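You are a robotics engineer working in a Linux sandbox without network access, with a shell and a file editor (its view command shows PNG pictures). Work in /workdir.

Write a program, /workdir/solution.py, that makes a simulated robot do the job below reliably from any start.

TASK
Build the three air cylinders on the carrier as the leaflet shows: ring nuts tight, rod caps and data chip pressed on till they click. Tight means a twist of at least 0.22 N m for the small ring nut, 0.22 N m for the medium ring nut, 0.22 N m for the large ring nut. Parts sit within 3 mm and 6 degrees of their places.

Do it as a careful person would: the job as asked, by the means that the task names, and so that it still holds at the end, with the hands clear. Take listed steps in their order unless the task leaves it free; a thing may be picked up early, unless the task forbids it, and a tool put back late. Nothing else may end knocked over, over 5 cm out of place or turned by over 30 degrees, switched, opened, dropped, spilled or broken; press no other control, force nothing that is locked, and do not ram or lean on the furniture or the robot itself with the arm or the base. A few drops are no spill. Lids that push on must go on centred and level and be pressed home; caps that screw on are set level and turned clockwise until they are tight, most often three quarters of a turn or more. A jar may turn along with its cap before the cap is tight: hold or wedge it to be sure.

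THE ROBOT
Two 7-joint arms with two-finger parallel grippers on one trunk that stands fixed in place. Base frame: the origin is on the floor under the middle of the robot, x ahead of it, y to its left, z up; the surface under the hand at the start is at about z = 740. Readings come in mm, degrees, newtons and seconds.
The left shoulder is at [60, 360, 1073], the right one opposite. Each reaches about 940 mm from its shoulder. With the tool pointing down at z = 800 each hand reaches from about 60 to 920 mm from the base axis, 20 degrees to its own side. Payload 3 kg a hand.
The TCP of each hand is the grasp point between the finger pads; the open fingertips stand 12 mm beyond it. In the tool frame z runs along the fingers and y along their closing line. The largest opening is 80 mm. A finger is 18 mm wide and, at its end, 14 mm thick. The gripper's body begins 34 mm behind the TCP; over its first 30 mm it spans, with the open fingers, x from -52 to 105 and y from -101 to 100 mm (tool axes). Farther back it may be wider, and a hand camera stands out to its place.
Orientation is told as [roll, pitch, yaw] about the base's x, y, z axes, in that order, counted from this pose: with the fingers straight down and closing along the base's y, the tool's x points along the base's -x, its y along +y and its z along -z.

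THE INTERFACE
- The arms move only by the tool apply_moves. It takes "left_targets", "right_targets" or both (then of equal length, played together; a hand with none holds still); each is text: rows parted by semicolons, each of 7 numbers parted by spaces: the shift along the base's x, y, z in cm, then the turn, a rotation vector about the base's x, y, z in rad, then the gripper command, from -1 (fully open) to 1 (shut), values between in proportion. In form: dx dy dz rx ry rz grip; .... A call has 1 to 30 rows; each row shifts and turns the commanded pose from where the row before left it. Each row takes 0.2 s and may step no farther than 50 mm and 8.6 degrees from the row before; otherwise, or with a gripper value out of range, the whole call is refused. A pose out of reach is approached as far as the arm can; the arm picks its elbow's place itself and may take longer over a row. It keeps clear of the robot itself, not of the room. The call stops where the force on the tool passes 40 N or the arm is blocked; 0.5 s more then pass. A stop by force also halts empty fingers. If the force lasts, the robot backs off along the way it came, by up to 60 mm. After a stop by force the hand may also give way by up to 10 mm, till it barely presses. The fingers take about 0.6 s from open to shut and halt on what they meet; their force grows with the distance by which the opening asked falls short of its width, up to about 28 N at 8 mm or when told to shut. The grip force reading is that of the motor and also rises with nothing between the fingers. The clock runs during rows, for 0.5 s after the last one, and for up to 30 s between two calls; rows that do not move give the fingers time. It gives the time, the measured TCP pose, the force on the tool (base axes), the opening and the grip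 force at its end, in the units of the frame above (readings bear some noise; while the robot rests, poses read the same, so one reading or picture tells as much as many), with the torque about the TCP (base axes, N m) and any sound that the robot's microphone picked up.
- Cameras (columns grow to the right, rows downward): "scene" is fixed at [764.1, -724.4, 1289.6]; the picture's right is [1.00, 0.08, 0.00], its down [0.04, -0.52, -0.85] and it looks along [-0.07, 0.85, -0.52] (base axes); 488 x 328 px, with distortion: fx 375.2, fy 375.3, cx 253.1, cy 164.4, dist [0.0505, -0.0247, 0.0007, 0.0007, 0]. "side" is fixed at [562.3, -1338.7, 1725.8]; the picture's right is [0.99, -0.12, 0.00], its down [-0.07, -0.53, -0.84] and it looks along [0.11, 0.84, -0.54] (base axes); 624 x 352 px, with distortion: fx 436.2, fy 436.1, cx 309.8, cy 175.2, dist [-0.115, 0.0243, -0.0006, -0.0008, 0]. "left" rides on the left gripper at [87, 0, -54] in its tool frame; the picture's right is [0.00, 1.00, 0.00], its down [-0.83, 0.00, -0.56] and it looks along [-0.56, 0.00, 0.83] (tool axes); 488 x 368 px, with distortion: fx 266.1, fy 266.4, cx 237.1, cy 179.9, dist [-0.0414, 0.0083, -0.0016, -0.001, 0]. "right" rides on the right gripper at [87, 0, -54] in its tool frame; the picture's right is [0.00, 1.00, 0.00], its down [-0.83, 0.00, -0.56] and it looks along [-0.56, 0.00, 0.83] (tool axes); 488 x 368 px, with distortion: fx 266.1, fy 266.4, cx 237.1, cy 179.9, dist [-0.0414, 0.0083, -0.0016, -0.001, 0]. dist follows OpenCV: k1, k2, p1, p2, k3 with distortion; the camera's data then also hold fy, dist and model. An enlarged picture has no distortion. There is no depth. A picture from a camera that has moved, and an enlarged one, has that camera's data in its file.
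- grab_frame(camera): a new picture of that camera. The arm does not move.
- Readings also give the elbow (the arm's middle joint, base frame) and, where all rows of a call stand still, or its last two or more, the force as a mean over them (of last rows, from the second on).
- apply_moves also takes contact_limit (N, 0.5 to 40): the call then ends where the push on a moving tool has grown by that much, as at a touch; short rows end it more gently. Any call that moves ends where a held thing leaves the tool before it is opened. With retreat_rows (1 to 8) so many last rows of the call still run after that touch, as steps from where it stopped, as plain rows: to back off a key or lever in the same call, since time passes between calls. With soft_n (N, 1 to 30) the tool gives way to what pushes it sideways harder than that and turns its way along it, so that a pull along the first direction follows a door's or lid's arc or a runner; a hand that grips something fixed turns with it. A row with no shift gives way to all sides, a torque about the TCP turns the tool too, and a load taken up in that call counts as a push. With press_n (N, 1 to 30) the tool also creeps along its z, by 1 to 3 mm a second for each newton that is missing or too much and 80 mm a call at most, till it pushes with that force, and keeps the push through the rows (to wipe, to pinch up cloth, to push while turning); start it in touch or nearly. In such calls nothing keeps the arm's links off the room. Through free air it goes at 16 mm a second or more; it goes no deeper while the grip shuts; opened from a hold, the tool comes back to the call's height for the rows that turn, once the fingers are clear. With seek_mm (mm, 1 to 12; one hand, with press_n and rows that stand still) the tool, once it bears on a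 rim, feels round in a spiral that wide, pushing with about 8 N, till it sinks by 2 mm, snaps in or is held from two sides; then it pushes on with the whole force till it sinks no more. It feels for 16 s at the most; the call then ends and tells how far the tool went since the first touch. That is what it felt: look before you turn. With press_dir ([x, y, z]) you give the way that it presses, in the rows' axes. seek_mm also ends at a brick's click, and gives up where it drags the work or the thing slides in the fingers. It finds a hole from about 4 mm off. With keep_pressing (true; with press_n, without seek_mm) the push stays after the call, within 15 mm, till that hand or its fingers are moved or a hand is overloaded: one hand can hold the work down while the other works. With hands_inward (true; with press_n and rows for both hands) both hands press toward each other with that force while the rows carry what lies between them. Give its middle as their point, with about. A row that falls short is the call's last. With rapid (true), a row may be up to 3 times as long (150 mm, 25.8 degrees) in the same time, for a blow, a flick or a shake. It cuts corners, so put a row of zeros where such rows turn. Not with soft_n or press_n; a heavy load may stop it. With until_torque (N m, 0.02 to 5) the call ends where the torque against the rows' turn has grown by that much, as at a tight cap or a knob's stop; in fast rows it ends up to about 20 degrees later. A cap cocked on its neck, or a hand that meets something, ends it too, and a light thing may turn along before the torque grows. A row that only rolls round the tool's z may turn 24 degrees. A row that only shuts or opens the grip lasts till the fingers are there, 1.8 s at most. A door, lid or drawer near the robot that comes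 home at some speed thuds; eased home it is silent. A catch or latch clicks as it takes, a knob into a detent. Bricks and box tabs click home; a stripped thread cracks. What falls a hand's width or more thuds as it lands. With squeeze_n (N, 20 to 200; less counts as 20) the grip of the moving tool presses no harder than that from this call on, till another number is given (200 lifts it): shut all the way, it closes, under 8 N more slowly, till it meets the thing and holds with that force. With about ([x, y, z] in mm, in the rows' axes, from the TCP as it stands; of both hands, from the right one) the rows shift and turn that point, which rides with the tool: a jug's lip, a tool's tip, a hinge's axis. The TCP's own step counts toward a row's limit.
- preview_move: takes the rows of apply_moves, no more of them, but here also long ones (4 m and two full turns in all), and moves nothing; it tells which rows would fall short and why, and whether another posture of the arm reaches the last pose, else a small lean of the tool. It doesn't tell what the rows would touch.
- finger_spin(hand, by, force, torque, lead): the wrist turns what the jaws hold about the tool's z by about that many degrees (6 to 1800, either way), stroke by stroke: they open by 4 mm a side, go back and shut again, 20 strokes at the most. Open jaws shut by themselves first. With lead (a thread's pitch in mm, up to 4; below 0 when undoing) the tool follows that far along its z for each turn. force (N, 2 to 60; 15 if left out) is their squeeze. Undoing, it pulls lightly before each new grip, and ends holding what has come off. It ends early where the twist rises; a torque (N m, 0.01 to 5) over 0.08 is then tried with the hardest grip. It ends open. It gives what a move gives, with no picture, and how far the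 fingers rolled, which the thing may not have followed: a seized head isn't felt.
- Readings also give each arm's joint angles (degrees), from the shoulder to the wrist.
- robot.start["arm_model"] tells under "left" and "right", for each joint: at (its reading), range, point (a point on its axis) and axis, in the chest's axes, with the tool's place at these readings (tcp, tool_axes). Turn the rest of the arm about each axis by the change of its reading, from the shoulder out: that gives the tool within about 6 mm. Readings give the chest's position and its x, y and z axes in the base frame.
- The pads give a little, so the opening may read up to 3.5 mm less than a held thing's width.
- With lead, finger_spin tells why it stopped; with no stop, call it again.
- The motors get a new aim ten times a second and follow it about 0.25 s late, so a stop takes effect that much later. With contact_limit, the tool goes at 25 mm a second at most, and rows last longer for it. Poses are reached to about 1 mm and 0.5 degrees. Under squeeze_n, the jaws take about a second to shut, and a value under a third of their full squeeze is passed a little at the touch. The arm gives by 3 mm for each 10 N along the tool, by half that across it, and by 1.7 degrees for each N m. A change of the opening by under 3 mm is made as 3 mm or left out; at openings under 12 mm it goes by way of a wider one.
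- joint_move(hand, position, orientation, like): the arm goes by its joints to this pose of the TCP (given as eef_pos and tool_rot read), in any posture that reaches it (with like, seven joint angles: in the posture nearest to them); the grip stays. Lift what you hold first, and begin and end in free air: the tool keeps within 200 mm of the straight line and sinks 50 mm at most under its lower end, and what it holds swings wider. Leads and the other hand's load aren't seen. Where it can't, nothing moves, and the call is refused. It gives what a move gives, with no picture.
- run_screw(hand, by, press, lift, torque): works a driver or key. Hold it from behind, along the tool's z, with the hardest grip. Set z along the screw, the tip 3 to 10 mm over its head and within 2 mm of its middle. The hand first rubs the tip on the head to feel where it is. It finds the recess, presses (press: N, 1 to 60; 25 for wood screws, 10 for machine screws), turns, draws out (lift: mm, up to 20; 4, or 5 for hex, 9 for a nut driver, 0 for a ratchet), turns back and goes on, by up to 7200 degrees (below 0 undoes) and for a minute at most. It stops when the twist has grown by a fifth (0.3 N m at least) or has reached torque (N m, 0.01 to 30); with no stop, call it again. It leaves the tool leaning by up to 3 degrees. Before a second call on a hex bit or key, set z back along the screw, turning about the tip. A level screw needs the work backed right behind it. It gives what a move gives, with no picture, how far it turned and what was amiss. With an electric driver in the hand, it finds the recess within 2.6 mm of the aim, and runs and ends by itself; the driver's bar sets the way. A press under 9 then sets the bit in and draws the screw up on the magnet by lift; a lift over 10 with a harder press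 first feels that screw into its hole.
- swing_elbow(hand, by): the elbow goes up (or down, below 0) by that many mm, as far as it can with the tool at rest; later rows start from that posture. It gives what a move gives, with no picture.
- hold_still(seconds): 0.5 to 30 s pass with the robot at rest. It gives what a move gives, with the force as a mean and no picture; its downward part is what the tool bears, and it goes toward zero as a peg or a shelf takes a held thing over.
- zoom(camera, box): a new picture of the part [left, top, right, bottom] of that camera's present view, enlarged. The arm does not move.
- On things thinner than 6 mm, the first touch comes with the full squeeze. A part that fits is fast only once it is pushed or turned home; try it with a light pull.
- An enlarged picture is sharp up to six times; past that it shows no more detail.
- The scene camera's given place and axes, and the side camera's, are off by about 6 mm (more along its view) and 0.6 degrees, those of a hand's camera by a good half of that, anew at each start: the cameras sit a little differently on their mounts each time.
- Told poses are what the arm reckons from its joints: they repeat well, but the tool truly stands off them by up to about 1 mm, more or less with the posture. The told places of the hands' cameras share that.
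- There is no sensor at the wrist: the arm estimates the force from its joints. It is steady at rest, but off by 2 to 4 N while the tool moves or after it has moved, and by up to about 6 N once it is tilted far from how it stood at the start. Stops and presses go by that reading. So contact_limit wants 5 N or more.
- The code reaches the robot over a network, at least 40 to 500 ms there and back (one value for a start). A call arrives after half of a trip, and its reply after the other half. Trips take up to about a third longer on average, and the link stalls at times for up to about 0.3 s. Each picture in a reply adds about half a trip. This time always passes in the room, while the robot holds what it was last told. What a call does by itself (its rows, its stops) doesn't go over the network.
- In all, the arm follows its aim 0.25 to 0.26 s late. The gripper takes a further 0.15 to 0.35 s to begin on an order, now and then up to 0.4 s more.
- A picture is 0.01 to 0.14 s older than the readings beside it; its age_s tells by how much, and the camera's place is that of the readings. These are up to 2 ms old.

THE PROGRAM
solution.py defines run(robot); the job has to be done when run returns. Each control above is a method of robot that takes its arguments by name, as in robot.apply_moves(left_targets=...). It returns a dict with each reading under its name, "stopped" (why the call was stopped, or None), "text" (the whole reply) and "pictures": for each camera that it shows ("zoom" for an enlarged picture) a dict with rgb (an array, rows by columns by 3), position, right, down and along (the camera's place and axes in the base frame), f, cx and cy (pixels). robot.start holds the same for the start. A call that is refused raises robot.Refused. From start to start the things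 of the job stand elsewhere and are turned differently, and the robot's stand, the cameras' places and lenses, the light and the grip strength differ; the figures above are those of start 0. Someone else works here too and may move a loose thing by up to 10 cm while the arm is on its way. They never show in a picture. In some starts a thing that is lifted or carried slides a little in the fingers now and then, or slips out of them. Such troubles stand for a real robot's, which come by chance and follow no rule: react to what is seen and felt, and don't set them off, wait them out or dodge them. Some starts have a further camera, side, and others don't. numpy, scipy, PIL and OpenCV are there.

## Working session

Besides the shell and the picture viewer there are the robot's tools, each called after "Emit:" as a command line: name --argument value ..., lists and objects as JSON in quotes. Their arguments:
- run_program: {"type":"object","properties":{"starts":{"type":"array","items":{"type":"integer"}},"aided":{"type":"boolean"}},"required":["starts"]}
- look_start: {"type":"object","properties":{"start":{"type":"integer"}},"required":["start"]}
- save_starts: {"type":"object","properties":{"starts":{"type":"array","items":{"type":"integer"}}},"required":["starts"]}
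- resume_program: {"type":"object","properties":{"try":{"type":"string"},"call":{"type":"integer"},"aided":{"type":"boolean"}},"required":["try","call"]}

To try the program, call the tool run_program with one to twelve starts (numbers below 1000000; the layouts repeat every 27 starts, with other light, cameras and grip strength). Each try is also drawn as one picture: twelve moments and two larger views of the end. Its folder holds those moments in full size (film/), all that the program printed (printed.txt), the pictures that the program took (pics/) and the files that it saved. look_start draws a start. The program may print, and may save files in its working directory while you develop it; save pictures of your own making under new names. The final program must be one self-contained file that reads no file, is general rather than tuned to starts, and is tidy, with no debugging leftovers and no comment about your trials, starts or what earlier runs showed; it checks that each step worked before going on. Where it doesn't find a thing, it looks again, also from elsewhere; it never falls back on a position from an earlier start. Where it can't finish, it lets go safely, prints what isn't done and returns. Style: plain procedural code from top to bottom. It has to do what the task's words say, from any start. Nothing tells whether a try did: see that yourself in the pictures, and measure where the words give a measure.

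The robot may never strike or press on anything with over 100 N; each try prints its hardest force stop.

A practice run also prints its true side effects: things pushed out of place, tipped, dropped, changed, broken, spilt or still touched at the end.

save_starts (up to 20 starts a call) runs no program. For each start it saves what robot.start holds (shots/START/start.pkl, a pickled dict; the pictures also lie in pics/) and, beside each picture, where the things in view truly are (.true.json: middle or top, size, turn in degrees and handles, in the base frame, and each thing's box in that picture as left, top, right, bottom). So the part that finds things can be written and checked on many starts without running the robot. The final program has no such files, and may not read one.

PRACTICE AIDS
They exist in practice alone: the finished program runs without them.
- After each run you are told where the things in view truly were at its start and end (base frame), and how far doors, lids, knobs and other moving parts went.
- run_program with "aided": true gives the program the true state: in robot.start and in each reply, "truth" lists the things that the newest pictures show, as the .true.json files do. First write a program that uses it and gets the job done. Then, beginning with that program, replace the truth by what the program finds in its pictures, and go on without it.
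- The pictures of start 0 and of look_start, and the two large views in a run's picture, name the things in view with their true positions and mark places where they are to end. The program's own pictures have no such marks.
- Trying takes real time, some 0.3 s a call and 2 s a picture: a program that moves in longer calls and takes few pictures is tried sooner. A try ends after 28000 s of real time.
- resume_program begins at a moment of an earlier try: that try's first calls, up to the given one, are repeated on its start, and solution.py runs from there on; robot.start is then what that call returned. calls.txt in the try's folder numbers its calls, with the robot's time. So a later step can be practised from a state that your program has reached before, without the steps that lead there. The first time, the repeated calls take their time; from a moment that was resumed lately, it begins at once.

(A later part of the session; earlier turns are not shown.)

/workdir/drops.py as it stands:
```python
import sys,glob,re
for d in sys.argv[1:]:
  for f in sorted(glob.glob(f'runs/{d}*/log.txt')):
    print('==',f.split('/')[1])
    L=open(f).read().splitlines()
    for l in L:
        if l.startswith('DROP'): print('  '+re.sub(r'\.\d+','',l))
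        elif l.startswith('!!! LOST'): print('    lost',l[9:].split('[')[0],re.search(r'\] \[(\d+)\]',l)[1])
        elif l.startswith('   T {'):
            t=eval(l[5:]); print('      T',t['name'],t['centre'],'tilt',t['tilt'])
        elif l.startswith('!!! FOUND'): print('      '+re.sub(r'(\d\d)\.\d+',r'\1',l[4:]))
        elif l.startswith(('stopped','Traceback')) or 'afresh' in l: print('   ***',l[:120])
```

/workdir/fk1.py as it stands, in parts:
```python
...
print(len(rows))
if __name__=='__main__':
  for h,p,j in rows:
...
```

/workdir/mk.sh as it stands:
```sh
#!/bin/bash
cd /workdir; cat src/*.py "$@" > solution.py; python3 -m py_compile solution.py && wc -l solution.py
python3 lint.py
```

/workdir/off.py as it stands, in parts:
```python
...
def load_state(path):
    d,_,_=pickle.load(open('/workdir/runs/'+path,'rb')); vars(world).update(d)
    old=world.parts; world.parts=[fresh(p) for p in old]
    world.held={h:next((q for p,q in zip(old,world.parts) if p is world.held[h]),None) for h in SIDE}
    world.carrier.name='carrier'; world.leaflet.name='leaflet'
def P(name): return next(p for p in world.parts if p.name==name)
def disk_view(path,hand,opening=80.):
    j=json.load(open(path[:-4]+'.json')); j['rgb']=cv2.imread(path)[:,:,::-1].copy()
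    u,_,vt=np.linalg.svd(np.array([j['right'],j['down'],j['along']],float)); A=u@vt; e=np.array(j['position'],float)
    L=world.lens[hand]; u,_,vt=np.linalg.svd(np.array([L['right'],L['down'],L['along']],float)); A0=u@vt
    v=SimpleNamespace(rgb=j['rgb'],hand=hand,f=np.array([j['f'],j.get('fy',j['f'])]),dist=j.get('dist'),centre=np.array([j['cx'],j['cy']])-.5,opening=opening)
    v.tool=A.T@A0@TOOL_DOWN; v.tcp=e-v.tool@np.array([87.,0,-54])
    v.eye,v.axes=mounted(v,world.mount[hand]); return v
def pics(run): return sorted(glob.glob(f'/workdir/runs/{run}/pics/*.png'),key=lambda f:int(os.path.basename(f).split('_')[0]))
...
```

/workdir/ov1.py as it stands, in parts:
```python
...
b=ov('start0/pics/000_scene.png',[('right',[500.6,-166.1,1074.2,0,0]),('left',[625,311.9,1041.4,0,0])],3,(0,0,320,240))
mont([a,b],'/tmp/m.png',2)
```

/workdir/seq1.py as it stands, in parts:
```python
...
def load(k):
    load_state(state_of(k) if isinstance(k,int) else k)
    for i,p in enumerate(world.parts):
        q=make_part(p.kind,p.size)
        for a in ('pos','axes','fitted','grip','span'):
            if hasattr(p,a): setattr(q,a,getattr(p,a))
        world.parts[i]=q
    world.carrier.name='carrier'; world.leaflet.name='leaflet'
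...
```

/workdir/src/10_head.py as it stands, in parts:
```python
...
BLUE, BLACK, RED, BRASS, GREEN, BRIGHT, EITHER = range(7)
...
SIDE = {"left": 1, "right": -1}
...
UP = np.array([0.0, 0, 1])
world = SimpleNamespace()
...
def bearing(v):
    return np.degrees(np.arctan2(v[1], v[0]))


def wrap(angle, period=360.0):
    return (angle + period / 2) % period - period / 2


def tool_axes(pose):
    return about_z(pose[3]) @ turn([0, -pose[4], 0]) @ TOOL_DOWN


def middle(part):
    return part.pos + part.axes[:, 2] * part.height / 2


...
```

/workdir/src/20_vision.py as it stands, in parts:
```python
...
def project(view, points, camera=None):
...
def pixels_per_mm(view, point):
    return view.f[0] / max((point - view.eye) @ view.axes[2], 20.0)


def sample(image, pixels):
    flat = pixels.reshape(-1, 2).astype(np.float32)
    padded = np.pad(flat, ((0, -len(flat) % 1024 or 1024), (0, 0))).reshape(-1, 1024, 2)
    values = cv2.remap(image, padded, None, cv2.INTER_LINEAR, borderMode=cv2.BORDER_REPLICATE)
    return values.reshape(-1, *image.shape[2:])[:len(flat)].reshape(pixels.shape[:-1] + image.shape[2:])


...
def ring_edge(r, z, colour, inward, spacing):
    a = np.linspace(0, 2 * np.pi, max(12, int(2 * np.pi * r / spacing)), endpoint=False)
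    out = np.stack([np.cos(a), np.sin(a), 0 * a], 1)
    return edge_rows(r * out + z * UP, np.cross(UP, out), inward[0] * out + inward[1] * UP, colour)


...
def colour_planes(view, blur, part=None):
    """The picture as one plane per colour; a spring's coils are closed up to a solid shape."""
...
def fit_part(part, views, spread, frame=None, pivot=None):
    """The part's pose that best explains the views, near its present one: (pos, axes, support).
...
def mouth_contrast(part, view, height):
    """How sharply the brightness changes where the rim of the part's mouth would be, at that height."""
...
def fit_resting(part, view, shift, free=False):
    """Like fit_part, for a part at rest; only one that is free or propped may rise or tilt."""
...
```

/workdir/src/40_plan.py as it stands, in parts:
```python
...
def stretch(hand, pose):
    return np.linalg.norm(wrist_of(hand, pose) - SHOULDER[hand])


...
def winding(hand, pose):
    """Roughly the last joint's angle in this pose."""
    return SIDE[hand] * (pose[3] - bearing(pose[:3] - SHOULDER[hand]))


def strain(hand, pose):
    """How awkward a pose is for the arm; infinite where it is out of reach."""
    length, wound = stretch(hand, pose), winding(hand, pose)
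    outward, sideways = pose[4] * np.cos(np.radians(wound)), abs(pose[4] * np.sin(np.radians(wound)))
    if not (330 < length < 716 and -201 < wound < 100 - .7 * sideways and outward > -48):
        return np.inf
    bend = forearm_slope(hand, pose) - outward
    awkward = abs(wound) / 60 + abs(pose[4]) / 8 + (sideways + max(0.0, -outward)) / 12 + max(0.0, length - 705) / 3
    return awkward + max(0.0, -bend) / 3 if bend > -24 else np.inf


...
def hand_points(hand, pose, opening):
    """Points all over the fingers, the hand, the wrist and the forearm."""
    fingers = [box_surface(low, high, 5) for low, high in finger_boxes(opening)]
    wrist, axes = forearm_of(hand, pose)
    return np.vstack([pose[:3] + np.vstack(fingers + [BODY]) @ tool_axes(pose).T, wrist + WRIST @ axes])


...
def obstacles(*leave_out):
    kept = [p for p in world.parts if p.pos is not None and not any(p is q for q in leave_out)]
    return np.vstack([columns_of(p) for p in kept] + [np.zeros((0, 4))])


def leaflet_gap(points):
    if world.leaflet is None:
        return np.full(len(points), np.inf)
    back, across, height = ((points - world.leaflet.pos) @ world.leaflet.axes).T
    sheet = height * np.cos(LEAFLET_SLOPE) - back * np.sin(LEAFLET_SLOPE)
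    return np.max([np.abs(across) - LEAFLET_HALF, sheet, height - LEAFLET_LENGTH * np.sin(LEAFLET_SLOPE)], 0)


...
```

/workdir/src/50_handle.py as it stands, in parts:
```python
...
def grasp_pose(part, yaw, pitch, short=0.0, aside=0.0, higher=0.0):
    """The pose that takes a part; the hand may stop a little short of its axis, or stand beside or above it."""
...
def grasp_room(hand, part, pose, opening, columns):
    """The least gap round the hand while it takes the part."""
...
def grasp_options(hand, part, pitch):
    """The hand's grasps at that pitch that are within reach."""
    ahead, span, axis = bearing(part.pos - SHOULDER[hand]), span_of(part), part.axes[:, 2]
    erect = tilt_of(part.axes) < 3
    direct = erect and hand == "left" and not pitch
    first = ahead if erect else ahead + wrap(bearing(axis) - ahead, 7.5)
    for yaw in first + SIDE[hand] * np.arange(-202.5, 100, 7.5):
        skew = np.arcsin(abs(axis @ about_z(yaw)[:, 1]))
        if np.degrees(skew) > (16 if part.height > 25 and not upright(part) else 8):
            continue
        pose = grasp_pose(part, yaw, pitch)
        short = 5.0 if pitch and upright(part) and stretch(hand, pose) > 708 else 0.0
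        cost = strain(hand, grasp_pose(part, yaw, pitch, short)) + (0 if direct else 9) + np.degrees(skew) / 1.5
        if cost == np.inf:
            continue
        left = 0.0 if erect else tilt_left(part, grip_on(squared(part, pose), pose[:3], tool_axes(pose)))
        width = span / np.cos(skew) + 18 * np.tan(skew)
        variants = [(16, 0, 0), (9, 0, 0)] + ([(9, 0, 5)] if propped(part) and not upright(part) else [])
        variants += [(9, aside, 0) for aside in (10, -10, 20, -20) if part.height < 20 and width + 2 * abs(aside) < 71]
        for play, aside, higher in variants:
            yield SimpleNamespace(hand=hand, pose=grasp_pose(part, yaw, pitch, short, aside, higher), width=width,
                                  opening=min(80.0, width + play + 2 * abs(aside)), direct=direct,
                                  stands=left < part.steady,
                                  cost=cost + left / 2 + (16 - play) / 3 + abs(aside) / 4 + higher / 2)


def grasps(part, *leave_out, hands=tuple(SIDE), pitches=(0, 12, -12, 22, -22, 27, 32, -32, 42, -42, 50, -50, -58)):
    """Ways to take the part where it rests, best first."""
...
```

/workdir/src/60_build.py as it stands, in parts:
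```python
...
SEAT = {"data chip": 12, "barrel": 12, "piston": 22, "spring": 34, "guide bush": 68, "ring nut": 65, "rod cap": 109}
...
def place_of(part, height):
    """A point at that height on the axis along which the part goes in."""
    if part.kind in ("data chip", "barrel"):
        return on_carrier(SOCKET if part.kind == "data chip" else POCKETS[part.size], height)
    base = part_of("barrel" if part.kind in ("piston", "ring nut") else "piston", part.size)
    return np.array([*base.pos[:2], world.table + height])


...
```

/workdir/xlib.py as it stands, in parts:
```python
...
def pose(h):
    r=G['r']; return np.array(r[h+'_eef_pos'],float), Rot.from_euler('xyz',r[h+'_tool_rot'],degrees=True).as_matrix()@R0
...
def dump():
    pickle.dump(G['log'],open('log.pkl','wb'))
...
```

```bash
cd /workdir && cat > t7.py <<'EOF'
exec(open('/workdir/seq1.py').read().split("if __name__")[0])
load(7); part=P('large rod cap')
for p in world.parts[:-1]: p.pos,p.axes,p.fitted=place_of(p,SEAT[p.kind]),world.carrier.axes,True
print(world.leaflet.pos,bearing(world.leaflet.axes[:,0]),(part.pos-world.leaflet.pos)@world.leaflet.axes)
cols=obstacles(part)
for pitch in (22,27,32,-32,-42,-46,-50,-54,-58,-65):
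  for g in grasp_options('left',part,pitch):
    if g.opening>part.width+9.1 and g.opening<part.width+17: continue
    pts=hand_points('left',g.pose,g.opening); body=pts[((pts-g.pose[:3])@tool_axes(g.pose))[:,2]<-33]
    if g.opening<part.width+10: print(g.pose,f'o{g.opening:.0f} w{winding("left",g.pose):.0f} s{stretch("left",g.pose):.0f} cost {g.cost:.1f} room {grasp_room("left",part,g.pose,g.opening,cols):.1f} leaf {leaflet_gap(pts).min():.1f} table {body[:,2].min()-world.table:.1f}')
EOF
python3 t7.py
```

```text
[882.38 237.04 740.17] 1.3076261739543962 [ 54.88 285.12   0.  ]
[ 923.76  523.87  758.26 -184.38  -42.  ] o33 w-195 s712 cost 23.0 room -2.5 leaf -0.5 table 14.6
[ 923.75  522.96  758.26 -176.88  -42.  ] o33 w-188 s710 cost 21.9 room -11.1 leaf -9.1 table 14.6
[ 923.86  522.05  758.26 -169.38  -42.  ] o33 w-180 s710 cost 21.2 room -22.4 leaf -20.4 table 14.6
[ 924.09  521.16  758.26 -161.88  -42.  ] o33 w-172 s710 cost 21.7 room -33.7 leaf -31.7 table 14.6
[ 924.43  520.31  758.26 -154.38  -42.  ] o33 w-165 s712 cost 22.4 room -39.1 leaf -37.1 table 14.6
[ 924.88  519.51  758.26 -146.88  -42.  ] o33 w-157 s714 cost 23.6 room -45.3 leaf -43.3 table 14.6
[ 923.61  523.88  758.12 -184.38  -46.  ] o33 w-195 s710 cost 22.9 room -0.5 leaf 1.5 table 9.7
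[ 923.6   522.95  758.12 -176.88  -46.  ] o33 w-188 s709 cost 22.0 room -9.1 leaf -7.1 table 9.7
[ 923.71  522.02  758.12 -169.38  -46.  ] o33 w-180 s709 cost 21.3 room -20.4 leaf -18.4 table 9.7
[ 923.94  521.11  758.12 -161.88  -46.  ] o33 w-172 s709 cost 21.7 room -31.8 leaf -29.8 table 9.7
[ 924.29  520.24  758.12 -154.38  -46.  ] o33 w-165 s710 cost 22.4 room -38.9 leaf -36.9 table 9.7
[ 924.75  519.43  758.12 -146.88  -46.  ] o33 w-157 s712 cost 23.4 room -45.2 leaf -43.2 table 9.7
[ 925.31  518.68  758.12 -139.38  -46.  ] o33 w-150 s716 cost 25.1 room -51.0 leaf -49.0 table 9.7
[ 923.47  523.89  757.91 -184.38  -50.  ] o33 w-195 s709 cost 23.2 room 1.3 leaf 3.3 table 4.8
[ 923.46  522.94  757.91 -176.88  -50.  ] o33 w-188 s709 cost 22.9 room 0.0 leaf -5.3 table -13.5
[ 923.57  521.99  757.91 -169.38  -50.  ] o33 w-180 s709 cost 22.5 room -18.6 leaf -16.6 table 4.8
[ 923.81  521.07  757.91 -161.88  -50.  ] o33 w-172 s709 cost 22.6 room -30.0 leaf -28.0 table 4.8
[ 924.17  520.18  757.91 -154.38  -50.  ] o33 w-165 s709 cost 22.7 room -38.8 leaf -36.8 table 4.7
[ 924.63  519.35  757.91 -146.88  -50.  ] o33 w-157 s710 cost 23.5 room -45.3 leaf -43.3 table 4.8
[ 925.21  518.59  757.91 -139.38  -50.  ] o33 w-150 s714 cost 25.1 room -51.5 leaf -49.5 table 4.8
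[ 923.34  523.9   757.63 -184.38  -54.  ] o33 w-195 s709 cost 25.0 room 0.0 leaf 5.0 table -32.5
[ 923.33  522.93  757.63 -176.88  -54.  ] o33 w-188 s710 cost 25.3 room 0.0 leaf -3.7 table -20.6
[ 923.45  521.97  757.63 -169.38  -54.  ] o33 w-180 s711 cost 25.1 room 0.0 leaf -15.0 table -0.2
[ 923.69  521.03  757.63 -161.88  -54.  ] o33 w-172 s710 cost 25.1 room 0.0 leaf -26.5 table -0.2
[ 924.05  520.12  757.63 -154.38  -54.  ] o33 w-165 s709 cost 24.5 room 0.0 leaf -36.6 table -0.2
[ 924.53  519.28  757.63 -146.88  -54.  ] o33 w-157 s709 cost 23.9 room 0.0 leaf -44.0 table -0.2
[ 925.11  518.5   757.63 -139.38  -54.  ] o33 w-150 s712 cost 25.3 room 0.0 leaf -50.6 table -0.2
[ 923.22  523.91  757.27 -184.38  -58.  ] o33 w-195 s710 cost 27.2 room 0.0 leaf 6.0 table -45.7
[ 923.21  522.93  757.27 -176.88  -58.  ] o33 w-188 s712 cost 27.9 room 0.0 leaf -2.3 table -29.5
[ 923.33  521.95  757.27 -169.38  -58.  ] o33 w-180 s714 cost 27.8 room 0.0 leaf -13.6 table -5.1
[ 923.58  520.99  757.27 -161.88  -58.  ] o33 w-172 s712 cost 27.7 room 0.0 leaf -25.2 table -13.0
[ 923.94  520.07  757.27 -154.38  -58.  ] o33 w-165 s710 cost 26.7 room 0.0 leaf -36.6 table -12.6
[ 924.43  519.21  757.27 -146.88  -58.  ] o33 w-157 s709 cost 25.8 room 0.0 leaf -44.8 table -5.1
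[ 925.02  518.42  757.27 -139.38  -58.  ] o33 w-150 s711 cost 25.7 room 0.0 leaf -52.3 table -5.1
[ 923.05  523.93  756.49 -184.38  -65.  ] o33 w-195 s712 cost 30.9 room 0.0 leaf 5.2 table -68.3
[ 923.79  520.    756.49 -154.38  -65.  ] o33 w-165 s712 cost 30.4 room 0.0 leaf -39.3 table -42.5
[ 924.28  519.12  756.49 -146.88  -65.  ] o33 w-157 s709 cost 29.2 room 0.0 leaf -48.1 table -39.0
[ 924.89  518.31  756.49 -139.38  -65.  ] o33 w-150 s711 cost 28.6 room 0.0 leaf -54.1 table -31.8
```

```bash
cd /workdir && cat > t7.py <<'EOF'
exec(open('/workdir/seq1.py').read().split("if __name__")[0])
load(7); part=P('large rod cap')
for p in world.parts[:-1]: p.pos,p.axes,p.fitted=place_of(p,SEAT[p.kind]),world.carrier.axes,True
cols=obstacles(part)
for pitch in (27,30,32,-42,-46,-50):
  for yaw in (list(range(-200,-175,5)) if pitch<0 else range(-20,45,10)):
   for aside in (0,-20,20):
    pose=grasp_pose(part,yaw,pitch,5,aside); o=33+2*abs(aside)
    pts=hand_points('left',pose,o); loc=((pts-pose[:3])@tool_axes(pose)); body=pts[loc[:,2]<-33]
    i=leaflet_gap(pts).argmin()
    if leaflet_gap(pts).min()>0 and stretch("left",pose)<725: print(pose,aside,f'w{winding("left",pose):.0f} s{stretch("left",pose):.0f} strain {strain("left",pose):.1f} room {grasp_room("left",part,pose,o,cols):.1f} leaf {leaflet_gap(pts).min():.1f} at {loc[i].round()} {((pts[i]-world.leaflet.pos)@world.leaflet.axes).round()} table {body[:,2].min()-world.table:.1f}')
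EOF
python3 t7.py; python3 - <<'EOF'
import pickle
d=pickle.load(open('/workdir/shots/7/start.pkl','rb'))
print([j['range'] for j in d['arm_model']['left']['joints']] if 'joints' in d['arm_model']['left'] else d['arm_model']['left'])
EOF
```

```text
[ 924.16  525.73  758.26 -200.    -42.  ] 0 w-211 s719 strain inf room 11.1 leaf 13.1 at [ 19.  63. -34.] [ 17. 232.  56.] table 14.6
[ 923.98  525.15  758.26 -195.    -42.  ] 0 w-206 s716 strain inf room 8.0 leaf 10.0 at [ 19.  63. -34.] [ 22. 229.  56.] table 14.6
[ 923.85  524.55  758.26 -190.    -42.  ] 0 w-201 s713 strain 12.7 room 3.2 leaf 5.2 at [ 19.  70. -34.] [ 26. 220.  56.] table 14.6
[ 927.32  544.25  758.26 -190.    -42.  ] -20 w-202 s721 strain inf room 3.4 leaf 5.4 at [ 19.  91. -34.] [ 26. 219.  56.] table 14.6
[ 923.77  523.95  758.26 -185.    -42.  ] 0 w-196 s712 strain 11.7 room -1.8 leaf 0.2 at [ 19.  70. -34.] [ 32. 217.  56.] table 14.6
[ 925.51  543.87  758.26 -185.    -42.  ] -20 w-197 s717 strain inf room -1.7 leaf 0.3 at [ 19.  91. -34.] [ 32. 216.  56.] table 14.6
[ 924.02  525.79  758.12 -200.    -46.  ] 0 w-211 s716 strain inf room 12.4 leaf 14.4 at [ 19.  63. -34.] [ 15. 233.  55.] table 9.7
[ 923.83  525.19  758.12 -195.    -46.  ] 0 w-206 s713 strain inf room 8.8 leaf 10.8 at [ 19.  63. -34.] [ 20. 230.  55.] table 9.7
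[ 929.01  544.51  758.12 -195.    -46.  ] -20 w-207 s722 strain inf room 8.6 leaf 10.6 at [ 19.  84. -34.] [ 19. 229.  55.] table 9.7
[ 923.7   524.58  758.12 -190.    -46.  ] 0 w-201 s711 strain 12.5 room 5.2 leaf 7.2 at [ 19.  70. -34.] [ 23. 220.  55.] table 9.7
[ 927.17  544.28  758.12 -190.    -46.  ] -20 w-202 s718 strain inf room 5.0 leaf 7.0 at [ 19.  84. -34.] [ 24. 226.  55.] table 9.7
[ 923.62  523.96  758.12 -185.    -46.  ] 0 w-196 s710 strain 11.6 room 0.2 leaf 2.2 at [ 19.  70. -34.] [ 29. 218.  55.] table 9.7
[ 925.36  543.88  758.12 -185.    -46.  ] -20 w-197 s715 strain 13.6 room 0.3 leaf 2.3 at [ 19.  91. -34.] [ 29. 217.  55.] table 9.7
[ 923.89  525.83  757.91 -200.    -50.  ] 0 w-211 s714 strain inf room 14.0 leaf 16.0 at [ 19.  63. -34.] [ 12. 234.  54.] table 4.8
[ 930.73  544.63  757.91 -200.    -50.  ] -20 w-212 s725 strain inf room 14.4 leaf 16.4 at [ 19.  84. -34.] [ 12. 233.  54.] table 4.8
[ 923.7   525.23  757.91 -195.    -50.  ] 0 w-206 s711 strain inf room 10.0 leaf 12.0 at [ 19.  63. -34.] [ 17. 231.  54.] table 4.8
[ 928.87  544.54  757.91 -195.    -50.  ] -20 w-207 s720 strain inf room 10.3 leaf 12.3 at [ 19.  84. -34.] [ 17. 230.  54.] table 4.8
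[ 923.56  524.6   757.91 -190.    -50.  ] 0 w-201 s710 strain 12.6 room 6.5 leaf 8.5 at [ 19.  63. -34.] [ 22. 227.  54.] table 4.8
[ 927.03  544.3   757.91 -190.    -50.  ] -20 w-202 s717 strain inf room 6.0 leaf 8.0 at [ 19.  84. -34.] [ 22. 227.  54.] table 4.8
[ 923.48  523.97  757.91 -185.    -50.  ] 0 w-196 s709 strain 11.9 room 2.0 leaf 4.0 at [ 19.  70. -34.] [ 26. 218.  54.] table 4.8
[ 925.22  543.9   757.91 -185.    -50.  ] -20 w-197 s714 strain 13.8 room 2.1 leaf 4.1 at [ 19.  91. -34.] [ 26. 217.  54.] table 4.8
{'at': [10.84, 7.17, 4.81, 107.34, -0.66, 65.57, 15.91], 'range': [[-164.0, 164.0], [-99.0, 99.0], [-164.0, 164.0], [6.0, 174.0], [-164.0, 164.0], [-33.0, 179.0], [-209.0, 119.0]], 'point': [[60.0, 360.0, 0.0], [60.0, 360.0, 0.0], [98.7, 352.6, 313.5], [177.6, 330.4, 303.3], [546.8, 226.3, 219.2], [546.8, 226.3, 219.2], [631.4, 202.3, 112.1]], 'axis': [[0.0, 0.0, -1.0], [0.188, 0.9822, 0.0], [-0.1226, 0.0235, -0.9922], [0.2692, 0.963, -0.0105], [-0.8753, 0.2491, 0.4145], [0.2738, 0.9618, 0.0], [0.0009, -0.0003, 1.0]], 'slides': [False, False, False, False, False, False, False], 'tcp': [631.3, 202.3, 12.1], 'tool_axes': [[-1.0, -0.0003, 0.0009], [-0.0003, 1.0, 0.0003], [-0.0009, 0.0003, -1.0]]}
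```

```bash
cd /workdir && sed -n 6p runs/022_start7/log.txt | cut -c150-400; cat runs/022_start7/log.txt | grep -n PICKED | cut -c1-260; grep -h "PICKED left large rod cap" runs/0{18,20,28,31}*/log.txt | sed -E 's/F=.*j=/j=/' | cut -c1-200 | grep -E " -(1[0-9][0-9])\." 
```

```text
7] w=22.7 gf=42.8 
6:PICKED left large rod cap room 2 [-8.89 -0.21 17.48] [423] t=1090.9 [ 923.4   522.3   772.1  -189.23  -49.8 ] F=[-0.1, -0.5, 3.5] M=[0.19, 0.43, -0.07] w=22.7 gf=42.8 
12:PICKED left large rod cap room 30 [-0.59 -0.05 17.23] [438] t=1118.6 [794.3 554.  771.8  15.3   0.3] F=[0.8, 0.8, 0.0] M=[0.17, 0.23, 0.01] w=22.9 gf=42.6 
PICKED left large rod cap [-3.27 -0.09 18.54] [437] t=1076.3 [ 905.9   556.6   773.2  -167.01  -32.  ] F=[-0.7, -0.6, -2.8] M=[0.14, -0.07, 0.13] w=23.0 gf=27.9 
PICKED left large rod cap [-7.77 -0.3  17.36] [421] t=1041.7 [ 919.4   425.4   774.1  -165.26  -31.6 ] F=[0.1, -1.9, -1.4] M=[0.12, 0.15, -0.03] w=22.9 gf=27.7 
PICKED left large rod cap [-4.06  0.16 18.9 ] [450] t=1148.6 [ 917.5  465.8  773.4 -172.9  -31.9] F=[1.7, 0.1, -1.3] M=[0.04, 0.22, 0.06] w=22.9 gf=28.6 
PICKED left large rod cap room 27 [-8.33  0.07 18.01] [513] t=1168.3 [ 927.6   499.8   773.2  -166.87  -42.  ] j=[-21, 83, 21, 44, -51, 15, -147] w=23.0 gf=19.6 
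PICKED left large rod cap room 27 [-6.45 -0.16 18.77] [807] t=1914.0 [ 920.8   535.1   773.1  -164.03  -41.9 ] j=[-16, 80, 7, 48, -29, 11, -155] w=22.7 gf=40.5 grep: runs/020*/log.txt: No such file or directory
```

```bash
cd /workdir && python3 - <<'EOF'
s=open('src/50_handle.py').read()
s=s.replace("np.arange(-202.5, 100, 7.5)","np.arange(-207.5, 100, 7.5)").replace("first = ahead if erect else ahead + wrap(bearing(axis) - ahead, 7.5)\n    for yaw in first + SIDE[hand] * np.arange(-207.5, 100, 7.5):","yaws = ahead + SIDE[hand] * np.arange(-207.5, 100, 7.5)\n    for yaw in yaws if erect else yaws + wrap(bearing(axis) - yaws[0], 7.5):")
open('src/50_handle.py','w').write(s)
s=open('src/40_plan.py').read()
s=s.replace("-201 < wound < 100 - .7 * sideways","-201 - abs(pose[4]) / 6 < wound < 100 - .7 * sideways")
open('src/40_plan.py','w').write(s)
EOF
./mk.sh; python3 seq1.py 7 11 16| cut -c1-330
cat > t8.py <<'EOF'
exec(open('/workdir/off.py').read())
for st,name in (('031_start23/state_fail155.pkl','medium barrel'),('031_start26/'+os.path.basename(sorted(glob.glob('/workdir/runs/031_start26/state_fail*'),key=lambda f:int(f.split('fail')[1][:-4]))[0]),'small barrel'),('031_start3/'+os.path.basename(glob.glob('/workdir/runs/031_start3/state_fail*')[0]),'medium ring nut')):
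    load_state(st); p=P(name); t=time.time(); w=grasps(p); print(st,p.pos,p.axes[:,2],world.held,f'{time.time()-t:.1f}s')
    for g in w[:5]: print('  ',g.hand,g.pose,f'room {g.room:.1f} cost {g.cost:.1f} o {g.opening:.0f} stands {g.stands}')
EOF
python3 t8.py | cut -c1-200; grep -n -A12 "large ring nut\|medium ring nut" runs/031_start3/log.txt | tail -30 | cut -c1-200
```

```text
1798 solution.py
unused: []
long lines: []
world attrs never set: set()
7 6s mbarrel:r p12 w3 r24 s702; snut:r p0 w2 r23 s666; lnut:r p0 w2 r30 s609; mcap:r p0 w3 r30 s676; lcap:l p-50 w-208 r12 s712 | FIT []
11 15s dchip:l p-12 w62 r2 s596; mbarrel:l p32 w3 r17 s715; lbush:l p12 w3 r30 s704; snut:r p12 w3 r30 s675; lnut:r p0 w2 r30 s559; mcap:r p12 w3 r30 s707 | FIT []
16 7s dchip:l p0 w77 r5 s531; mbarrel:r p32 w3 r17 s706; mspring:r p0 w-57 r26 s704; lbush:l p22 w-5 r15 s710; snut:r p0 w3 r30 s700; lnut:r p0 w2 r30 s605; mcap:r p12 w3 r30 s708 | FIT []
031_start23/state_fail155.pkl [898.27  37.23 760.99] [-0.86 -0.51 -0.02] {'left': None, 'right': None} 0.1s
   right [862.27  15.61 762.25 210.99 -42.  ] room 4.8 cost 23.2 o 55 stands True
   right [862.27  15.61 762.25 210.99 -42.  ] room 4.8 cost 25.5 o 48 stands True
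   right [862.27  15.61 762.25 203.49 -42.  ] room 4.7 cost 27.7 o 58 stands True
   right [862.27  15.61 762.25 203.49 -42.  ] room 4.7 cost 30.1 o 51 stands True
   right [862.27  15.61 762.25 195.99 -42.  ] room 6.8 cost 33.2 o 61 stands True
031_start26/state_fail97.pkl [819.33 287.07 772.68] [ 0.97  0.23 -0.03] {'left': namespace(kind='barrel', size=0, name='small barrel', colour=0, foot=17.4, inner=[(16.2, 50, 0, (0, -1)), (16.23, 62, 6
       [-0.01,  0.97,  0.23],
       [-1.  ,  0.  , -0.03]]), fitted=False, width=33.0, hold=57.0, solid=[(16.1, 0, 50), (16.5, 50, 62)], rings=[], sides=[(16.1, 11, 49, 0), (16.65, 51, 61, 6)], height=62, radius=np.float64(24.607
       [ 0.  , -1.  ,  0.01],
       [ 0.97,  0.  ,  0.24]])), span=32.2), 'right': None} 0.1s
   left [ 860.2   296.65  773.34 -159.31  -12.  ] room 7.8 cost 34.4 o 51 stands False
   left [ 860.2   296.65  778.34 -159.31  -12.  ] room 11.5 cost 39.3 o 44 stands False
   left [ 860.2   296.65  773.34 -159.31  -12.  ] room 9.0 cost 36.8 o 44 stands False
   left [ 860.2   296.65  778.34 -166.81  -12.  ] room 4.5 cost 34.3 o 41 stands False
   left [ 860.2   296.65  773.34 -166.81  -12.  ] room 3.3 cost 29.4 o 48 stands False
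031_start3/state_fail718.pkl [967.25  51.61 764.12] [0.12 0.99 0.  ] {'left': None, 'right': None} 0.0s
844-LETGO right tilt 0 wound -1 bend 35 [751] t=1729.8 [ 648.8 -121.4  789.5   22.6   -0.2] F=[0.3, 0.7, -2.3] M=[-0.1, 0.06, -0.1] j=[48, 44, -28, 105, 30, 39, -19] w=67.0 gf=0.0 
845:SET right large ring nut [ 649.33 -120.3   739.92]
846:   fit 600 large ring nut sup=0.96 pos=[ 649.59 -120.6   739.92] d=[ 0.26 -0.3  -0.  ] tilt=[ 0. -0.] yaw=173.0
847:   fit 601 large ring nut sup=0.89 pos=[ 649.56 -120.96  739.92] d=[ 0.1  -0.21  0.  ] tilt=[ 0. -0.] yaw=173.0
848:   fit 602 large ring nut (held) sup=0.92 pos=[ 649.06 -120.53  755.01] d=[-0.3   0.23  0.19] tilt=[ 0.04 -0.09] yaw=173.0
849:PICKED left large ring nut room 30 [-0.4  -0.08 20.09] [760] t=1750.7 [ 648.9 -120.2  775.1  -39.2   -0.2] F=[-1.7, 0.2, -0.6] M=[0.04, 0.16, -0.14] j=[35, 62, 6, 66, -7, 53, 3] w=55.1 gf=41.4 
850:   fit 603 large ring nut (held) sup=0.87 pos=[766.24  67.96 869.4 ] d=[ 0.3  -0.02 -0.12] tilt=[-0.48 -0.12] yaw=-147.5
851:LINED large ring nut [ -0.88  -0.38 123.18] [-0.7  -0.11 20.2 ] [763] t=1759.2 [765.4  68.  883.3   0.3  -0. ] F=[-1.5, 0.7, 0.0] M=[-0.2, -0.02, -0.19] j=[24, 52, -2, 67, 2, 61, 22] w=55.1 gf=41.
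852-CENTRED 118 [0. 0.] [ -0.18   0.42 120.48]
853-LOW 1.1 [-0.08  0.52 83.08] [765] t=1764.5 [766.2  68.9 843.2   0.3  -0. ] F=[-2.1, -0.5, 1.2] M=[0.04, -0.13, -0.33] j=[23, 55, -2, 67, 2, 58, 22] w=55.1 gf=40.4 
854-CENTRED 77 [0. 0.] [-0.08  0.52 83.08]
855-LOW 1.9 [-0.34  0.22 69.48] [766] t=1767.7 [765.9  68.6 829.6   0.3   0.1] F=[-3.8, -0.7, 3.5] M=[0.08, -0.2, -0.15] j=[24, 57, -2, 67, 2, 57, 22] w=54.7 gf=40.5 
856-SPIN (1254,) [767] t=1834.4 [ 766.3   67.9  824.4 -229.8   -0.5] F=[-2.1, 0.1, 0.2] M=[-0.21, -0.01, -0.06] j=[2, 63, 34, 66, -34, 60, -193] w=69.8 gf=0.1 fingers rolled: 1130.0 | strokes: 7
857:   fit 604 large ring nut sup=0.89 pos=[766.46  68.06 804.77] d=[-0.53 -0.22 -1.14] tilt=[-0. -0.] yaw=0.2
858-WRENCH 0.67 [775] t=1854.2 [767.3  68.1 826.3  -1.6  -0.2] F=[-2.7, 1.7, -0.1] M=[-0.49, -0.23, -0.13] j=[24, 58, -2, 65, 2, 58, 20] w=67.0 gf=0.0 
859-LETGO left tilt 0 wound 21 bend 59 [777] t=1856.9 [767.2  68.2 848.9  -1.6  -0.2] F=[-2.7, 0.4, -0.7] M=[-0.1, -0.14, -0.02] j=[24, 55, -2, 66, 2, 59, 20] w=67.0 gf=0.0 
860:   fit 605 large ring nut sup=0.85 pos=[766.28  68.02 804.46] d=[-0.7  -0.25 -0.46] tilt=[-0. -0.] yaw=0.2
861:   fit 606 large ring nut sup=0.80 pos=[766.05  68.05 804.92] d=[-0.93 -0.22 -0.  ] tilt=[-0. -0.] yaw=0.2
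862-== state large_ring_nut at call 779
863-   fit 607 small rod cap sup=1.00 pos=[ 560.54 -160.98  739.92] d=[-0.11  0.27 -0.  ] tilt=[0. 0.] yaw=154.0
864-   fit 608 small rod cap sup=1.00 pos=[ 560.86 -160.99  739.92] d=[ 0.06 -0.24 -0.  ] tilt=[0. 0.] yaw=154.0
865-   fit 609 small rod cap (held) sup=1.00 pos=[ 561.01 -161.36  754.71] d=[ 0.46 -0.48 -0.4 ] tilt=[-0.15  0.16] yaw=154.0
866-PICKED left small rod cap room 30 [-0.76 -0.16 17.88] [787] t=1872.2 [ 560.6 -160.8  772.6  -46.1   -0.2] F=[-1.5, 0.2, -1.5] M=[-0.11, -0.12, 0.03] j=[40, 54, 7, 80, -9, 46, 5] w=16.9 gf=40.9 
867-   fit 610 small rod cap (held) sup=1.00 pos=[765.78 241.92 868.83] d=[-0.45  0.02 -1.99] tilt=[-0.56 -0.01] yaw=-160.1
868-LINED small rod cap [ -0.14  -0.16 123.51] [-0.31 -0.15 19.87] [791] t=1883.7 [766.  241.5 883.3  -0.2  -0.1] F=[-1.3, 0.8, -0.3] M=[-0.26, -0.16, 0.01] j=[14, 42, -5, 85, 4, 53, 7] w=16.9 gf=41.2
869-CENTRED 118 [0. 0.] [ -0.14  -0.16 123.51]
870-LOW 1.8 [  0.79  -0.06 109.81] [792] t=1886.8 [766.9 241.6 869.6  -0.2  -0. ] F=[-2.2, 0.3, 3.5] M=[-0.13, -0.18, -0.03] j=[14, 43, -5, 85, 4, 52, 7] w=16.9 gf=41.0 
871-!  [793] None ['heard: snap']
872-PRESSED (15, 22) [794] t=1890.8 [767.4 241.7 868.4  -0.2  -0.1] F=[-4.3, 0.4, 9.7] M=[-0.06, -0.25, -0.07] j=[13, 43, -5, 85, 4, 52, 7] w=16.9 gf=41.3 
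873-LETGO left tilt 1 wound 9 bend 54 [796] t=1894.3 [766.5 241.5 885.4  -0.2  -0.2] F=[-2.9, -0.9, -0.8] M=[-0.05, -0.1, -0.09] j=[14, 42, -5, 85, 4, 54, 7] w=28.1 gf=0.1 
```

```bash
cd /workdir && cat > mc1.py <<'EOF'
exec(open('/workdir/off.py').read())
flip=end_for_end
end_for_end=lambda p,v:False
for run in sys.argv[1:]:
    load_state(run+'/state_survey.pkl'); out={}
    for f in pics(run):
        if 'zoom' not in f: continue
        j=json.load(open(f[:-4]+'.json')); e=np.array(j['position']); A=np.array([j['right'],j['down'],j['along']])
        im=None
        for p in world.parts:
            if not p.mouth: continue
            q=A@(middle(p)-e); 
            if q[2]<20: continue
            uv=q[:2]/q[2]*j['f']+[j['cx'],j['cy']]
            if np.linalg.norm((uv-[244,184])/j['f']*q[2])>10: continue
            best=None
            for hand in SIDE:
                v=disk_view(f,hand,p.width+16); pos,axes,sup=fit_resting(p,v,3.0)
                if best is None or sup>best[0]: best=(sup,pos,axes,v)
            sup,pos,axes,v=best
            if sup<.6: continue
            t=copy(p); t.pos,t.axes=pos,axes
            out.setdefault(p.name,[]).append(f'{mouth_contrast(t,v,p.height):.2f}@{np.linalg.norm(v.eye-pos):.0f}')
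    print(run,' | '.join(k[0]+k.split()[-1]+' '+' '.join(v) for k,v in out.items()),flush=True)
EOF
(python3 mc1.py 031_start15 031_start18 031_start20 031_start23 018_start0 018_start1 018_start5 018_start6 >/tmp/a.txt & python3 mc1.py 031_start24 031_start25 031_start26 031_start3 018_start7 018_start8 018_start9 018_start10 > /tmp/b.txt; wait; cat /tmp/a.txt /tmp/b.txt)
```

```text
031_start15 mcap 0.16@476 0.52@127 0.89@111 | scap 0.02@341 0.03@349 | lnut 0.01@426 | snut 0.00@507 | lcap 0.10@433 | mnut 0.06@134
031_start18 mcap 0.28@485 | scap 0.07@428 0.07@407 | lnut 0.01@380 | snut 0.01@469 | lcap 0.21@452 0.28@134 0.43@114 | mnut 0.09@483
031_start20 scap 0.05@345 | mcap 0.16@429 | snut 0.01@425 0.01@417 | lnut 0.02@385 | lcap 0.15@505 | mnut 0.04@495
031_start23 mcap 0.37@400 0.28@425 0.25@427 0.39@408 0.36@444 0.33@417 | scap 0.17@342 0.09@352 0.13@353 0.15@353 0.17@376 0.15@363 0.08@135 0.42@117 | snut 0.01@439 0.03@132 0.03@114 | lnut 0.02@405 0.01@405 0.01@440 0.02@131 0.05@112 | lcap 0.08@476 0.11@137 0.35@118 0.11@402 0.08@136 | mnut 0.05@482 0.03@394
018_start0 mcap 0.26@441 0.37@123 0.49@103 | scap 0.06@368 0.09@123 0.42@103 | lnut 0.01@384 0.04@123 | snut 0.01@430 0.02@123 0.06@105 | mnut 0.04@439 0.05@138 0.04@119 | lcap 0.07@490 0.05@146 0.05@120 0.04@123
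018_start1 mcap 0.18@454 0.41@130 0.33@111 | scap 0.08@326 0.13@133 0.60@115 | snut 0.01@477 | lnut 0.01@423 0.02@131 0.02@113 | mnut 0.04@135 | lcap 0.07@146 0.10@121
018_start5 mcap 0.34@411 0.31@140 0.54@121 | scap 0.05@362 0.11@137 0.21@121 | lnut 0.01@400 0.04@139 0.03@122 | snut 0.01@507 | lcap 0.11@454 0.16@138 0.39@118 | mnut 0.03@408 0.04@140 0.05@121
018_start6 mcap 0.19@509 | scap 0.04@328 | lnut 0.01@394 | snut 0.01@476 | lcap 0.22@509 | mnut 0.02@384
031_start24 mcap 0.19@411 0.19@465 0.50@129 0.29@110 0.16@396 0.45@129 0.30@109 | scap 0.14@351 0.05@390 0.21@131 0.48@111 | lnut 0.01@421 0.03@131 | snut 0.01@508 0.02@113 | lcap 0.23@484 0.25@132 0.39@113 | mnut 0.04@387 0.05@413 0.05@132 0.07@114
031_start25 mcap 0.15@464 0.44@131 0.35@112 | scap 0.06@339 0.18@130 0.36@111 | lnut 0.01@424 0.01@407 0.02@134 0.04@114 | snut 0.01@490 0.01@128 0.04@114 | lcap 0.23@505 0.42@131 0.47@112 | mnut 0.05@389 0.07@132
031_start26 mcap 0.22@500 0.15@500 | scap 0.05@366 | snut 0.01@424 0.01@521 | lnut 0.01@409 | mnut 0.04@365 0.04@391 | lcap 0.08@506
031_start3 mcap 0.13@486 | scap 0.07@335 0.09@344 0.11@126 0.33@107 | snut 0.01@442 0.01@396 0.01@416 0.02@140 0.02@120 0.01@407 0.02@139 0.02@121 0.02@124 | lnut 0.01@407 0.02@140 0.03@121 0.02@123 | lcap 0.09@490 0.11@448 0.08@139 0.17@113 | mnut 0.05@338
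018_start7 mcap 0.28@453 0.26@453 0.57@129 0.50@109 | scap 0.04@334 0.16@135 0.39@116 | snut 0.01@418 0.02@129 0.03@112 | lnut 0.01@416 0.03@130 0.02@113 | mnut 0.04@434 0.04@138 0.05@120 | lcap 0.08@501
018_start8 mcap 0.21@503 0.35@129 0.76@116 | scap 0.03@350 0.12@131 0.39@112 | snut 0.01@432 0.02@131 0.02@114 | lnut 0.01@387 0.02@131 0.03@114 | lcap 0.12@463 0.26@130 0.39@111 | mnut 0.04@131
018_start9 mcap 0.37@383 0.36@134 0.66@113 | scap 0.21@383 0.17@133 0.44@113 | lnut 0.02@408 0.02@135 0.05@116 | snut 0.01@504 0.02@125 0.03@113 | lcap 0.05@497 0.24@130 0.36@111 | mnut 0.06@132
018_start10 mcap 0.44@489 | scap 0.14@353 | lnut 0.01@410 | snut 0.01@517 | mnut 0.03@410 0.05@132 0.04@115 | lcap 0.05@473
```

```bash
cd /workdir && cat > mc2.py <<'EOF'
exec(open('/workdir/off.py').read())
end_for_end=lambda p,v:False
def collect(run,items,dmax=600):
    load_state(run+'/state_survey.pkl'); out=[]
    for f in pics(run):
        if 'zoom' not in f: continue
        j=json.load(open(f[:-4]+'.json')); e=np.array(j['position']); A=np.array([j['right'],j['down'],j['along']])
        for name,xy,inv in items or [(p.name,None,0) for p in world.parts if p.mouth]:
            p=copy(P(name))
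            if xy is not None: p.pos=np.array([*xy,world.table])
            q=A@(middle(p)-e)
            if q[2]<20: continue
            uv=q[:2]/q[2]*j['f']+[j['cx'],j['cy']]
            if np.linalg.norm((uv-[244,184])/j['f']*q[2])>10: continue
            best=None
            if inv: p.pos=p.pos+p.height*UP; p.axes=np.diag([1.,-1,-1])
            for hand in SIDE:
                v=disk_view(f,hand,p.width+16); pos,axes,sup=fit_resting(p,v,3.0)
                if best is None or sup>best[0]: best=(sup,pos,axes,v)
            sup,pos,axes,v=best
            if sup<.6: continue
            t=copy(p); t.pos,t.axes=pos,axes
            out.append((run,os.path.basename(f),inv,vars(t),vars(v),sup))
    return out
if __name__=='__main__':
    k=int(sys.argv[1]); out=[]
    if k==0:
        out+=collect('031_start15',[('medium rod cap',(751,-129),1),('medium rod cap',(629,166),1)])
        out+=collect('031_start24',[('small rod cap',(630,112),1)])
    for run in [['031_start15','031_start18','031_start23','018_start0','018_start1','018_start5'],['031_start24','031_start25','031_start3','018_start7','018_start8','018_start9']][k]: out+=collect(run,None)
    pickle.dump(out,open(f'mouth{k}.pkl','wb'))
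EOF
python3 mc2.py 0 & python3 mc2.py 1; wait; python3 drops.py 031 | grep -E "==|tilt 180" | uniq | cut -c1-100
cat > mc3.py <<'EOF'
exec(open('/workdir/off.py').read())
D=pickle.load(open('mouth0.pkl','rb'))+pickle.load(open('mouth1.pkl','rb'))
D=[(r,f,inv,SimpleNamespace(**t),SimpleNamespace(**v),s) for r,f,inv,t,v,s in D]
def tile(t,v,label,n=150):
    c=project(v,middle(t)); h=(t.radius+8)*pixels_per_mm(v,middle(t))
    M=np.array([[n/2/h,0,n/2-c[0]*n/2/h],[0,n/2/h,n/2-c[1]*n/2/h]])
    im=cv2.warpAffine(np.ascontiguousarray(v.rgb[:,:,::-1]),M,(n,n)); cv2.putText(im,label,(2,12),0,.4,(0,255,255),1); return im
def sheet(T,out,cols=10):
    T=T+[T[0]*0]*(-len(T)%cols); cv2.imwrite(out,np.vstack([np.hstack(T[i:i+cols]) for i in range(0,len(T),cols)]))
if __name__=='__main__':
    inv=[d for d in D if d[2]]; up=[d for d in D if not d[2] and d[3].kind=='rod cap']
    print(len(inv),len(up))
    sheet([tile(d[3],d[4],f'{d[2]} {np.linalg.norm(d[4].eye-d[3].pos):.0f} {d[5]:.2f}') for d in inv[:20]+up[::3][:30]],'/tmp/m.png')
EOF
python3 mc3.py
```

```text
== 031_start15
      T medium rod cap [750.0, -129.0, 748.0] tilt 180
      T medium rod cap [629.0, 166.0, 748.0] tilt 180
== 031_start18
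== 031_start20
== 031_start23
== 031_start24
      T small rod cap [630.0, 112.0, 748.0] tilt 180
      T small rod cap [581.0, 268.0, 748.0] tilt 180
== 031_start25
      T large spring [689.0, -60.0, 757.0] tilt 180
      T large spring [765.0, 69.0, 791.0] tilt 180
== 031_start26
== 031_start3
11 116
```

View /tmp/m.png

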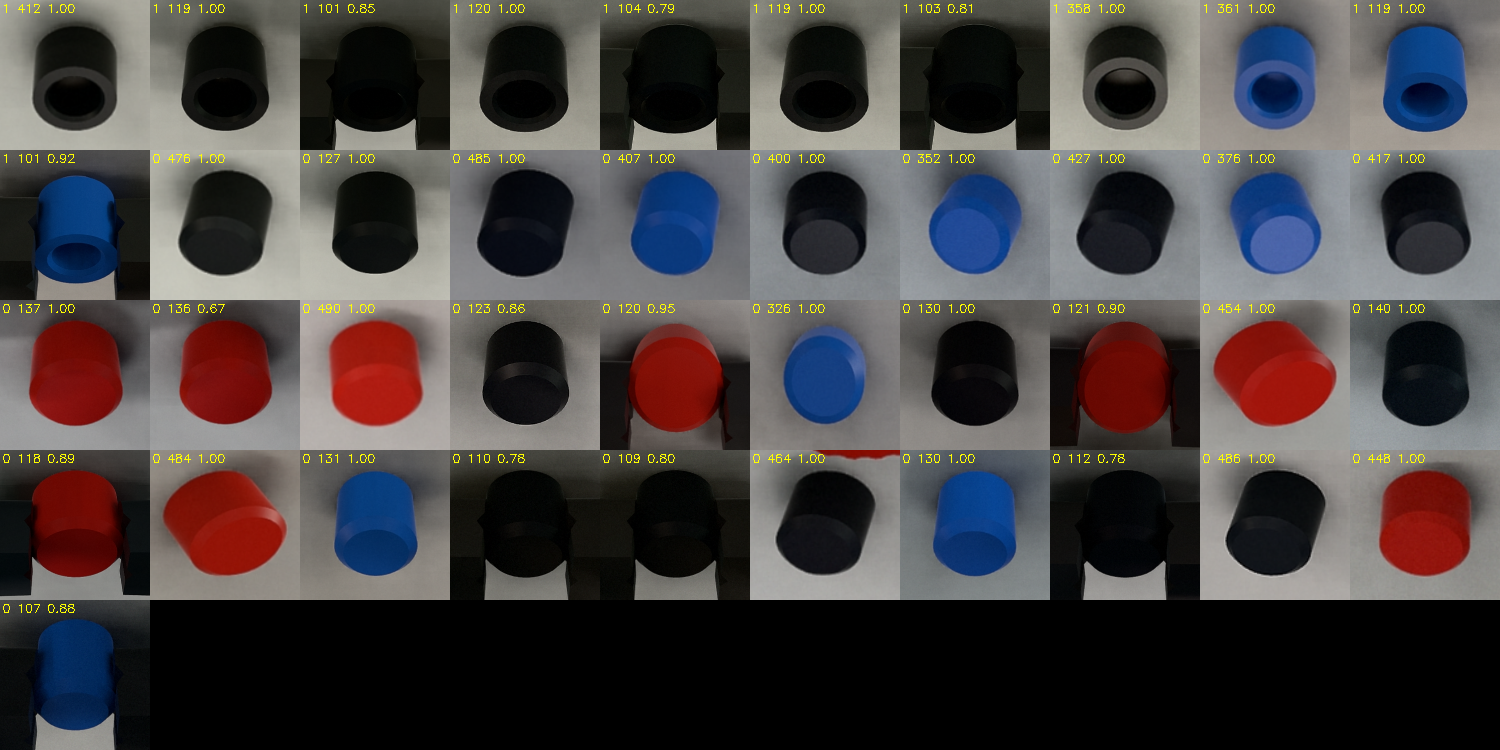

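```bash
cd /workdir && cat > mc4.py <<'EOF'
exec(open('/workdir/mc3.py').read().split("if __name__")[0])
def mc(part,view,height,a,b,off=6):
    plane = colour_planes(view, .8)[..., BRIGHT] + off
    rim = ring_edge(part.mouth, height, EITHER, (1, 0), 1.0)
    inside, outside = (sample(plane, project(view, part.pos + (rim[:, :3] + by * rim[:, 6:9]) @ part.axes.T)) for by in (a,b))
    return np.median(np.log(outside / inside))
for a,b in ((-1.5,1.0),(-1.3,.8),(-2,.8)):
    print(a,b)
    inv=[]
    for r,f,i,t,v,s in D:
        if i:
            u=copy(t); u.pos=t.pos+t.height*t.axes[:,2]; u.axes=t.axes*[1,-1,-1]
            u.pos,u.axes,_=fit_part(u,[v],(1,1,.01,.01,.01,.01))
            inv.append(f'{mc(t,v,0,a,b):.2f}/{mc(u,v,u.height,a,b):.2f}')
    print(' inv',inv)
    for kind in ('rod cap','ring nut'):
      for size in range(3):
        x=np.sort([mc(t,v,t.height,a,b) for r,f,i,t,v,s in D if not i and t.kind==kind and t.size==size])
        print('  ',kind,size,len(x),x[:3],x[-4:])
EOF
python3 mc4.py; grep -l "ring nut.*'tilt': 1[78]" runs/*/log.txt runs/*/printed.txt | head
```

```text
-1.5 1.0
runs/025_start2/log.txt
runs/027_start2/log.txtTraceback (most recent call last):
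  File "/workdir/mc4.py", line 13, in <module>
    u.pos,u.axes,_=fit_part(u,[v],(1,1,.01,.01,.01,.01))
                   ~~~~~~~~^^^^^^^^^^^^^^^^^^^^^^^^^^^^^
  File "<string>", line 541, in fit_part
  File "<string>", line 391, in outline
  File "<string>", line 347, in hidden
  File "<string>", line 786, in leaflet_gap
AttributeError: 'types.SimpleNamespace' object has no attribute 'leaflet'
```

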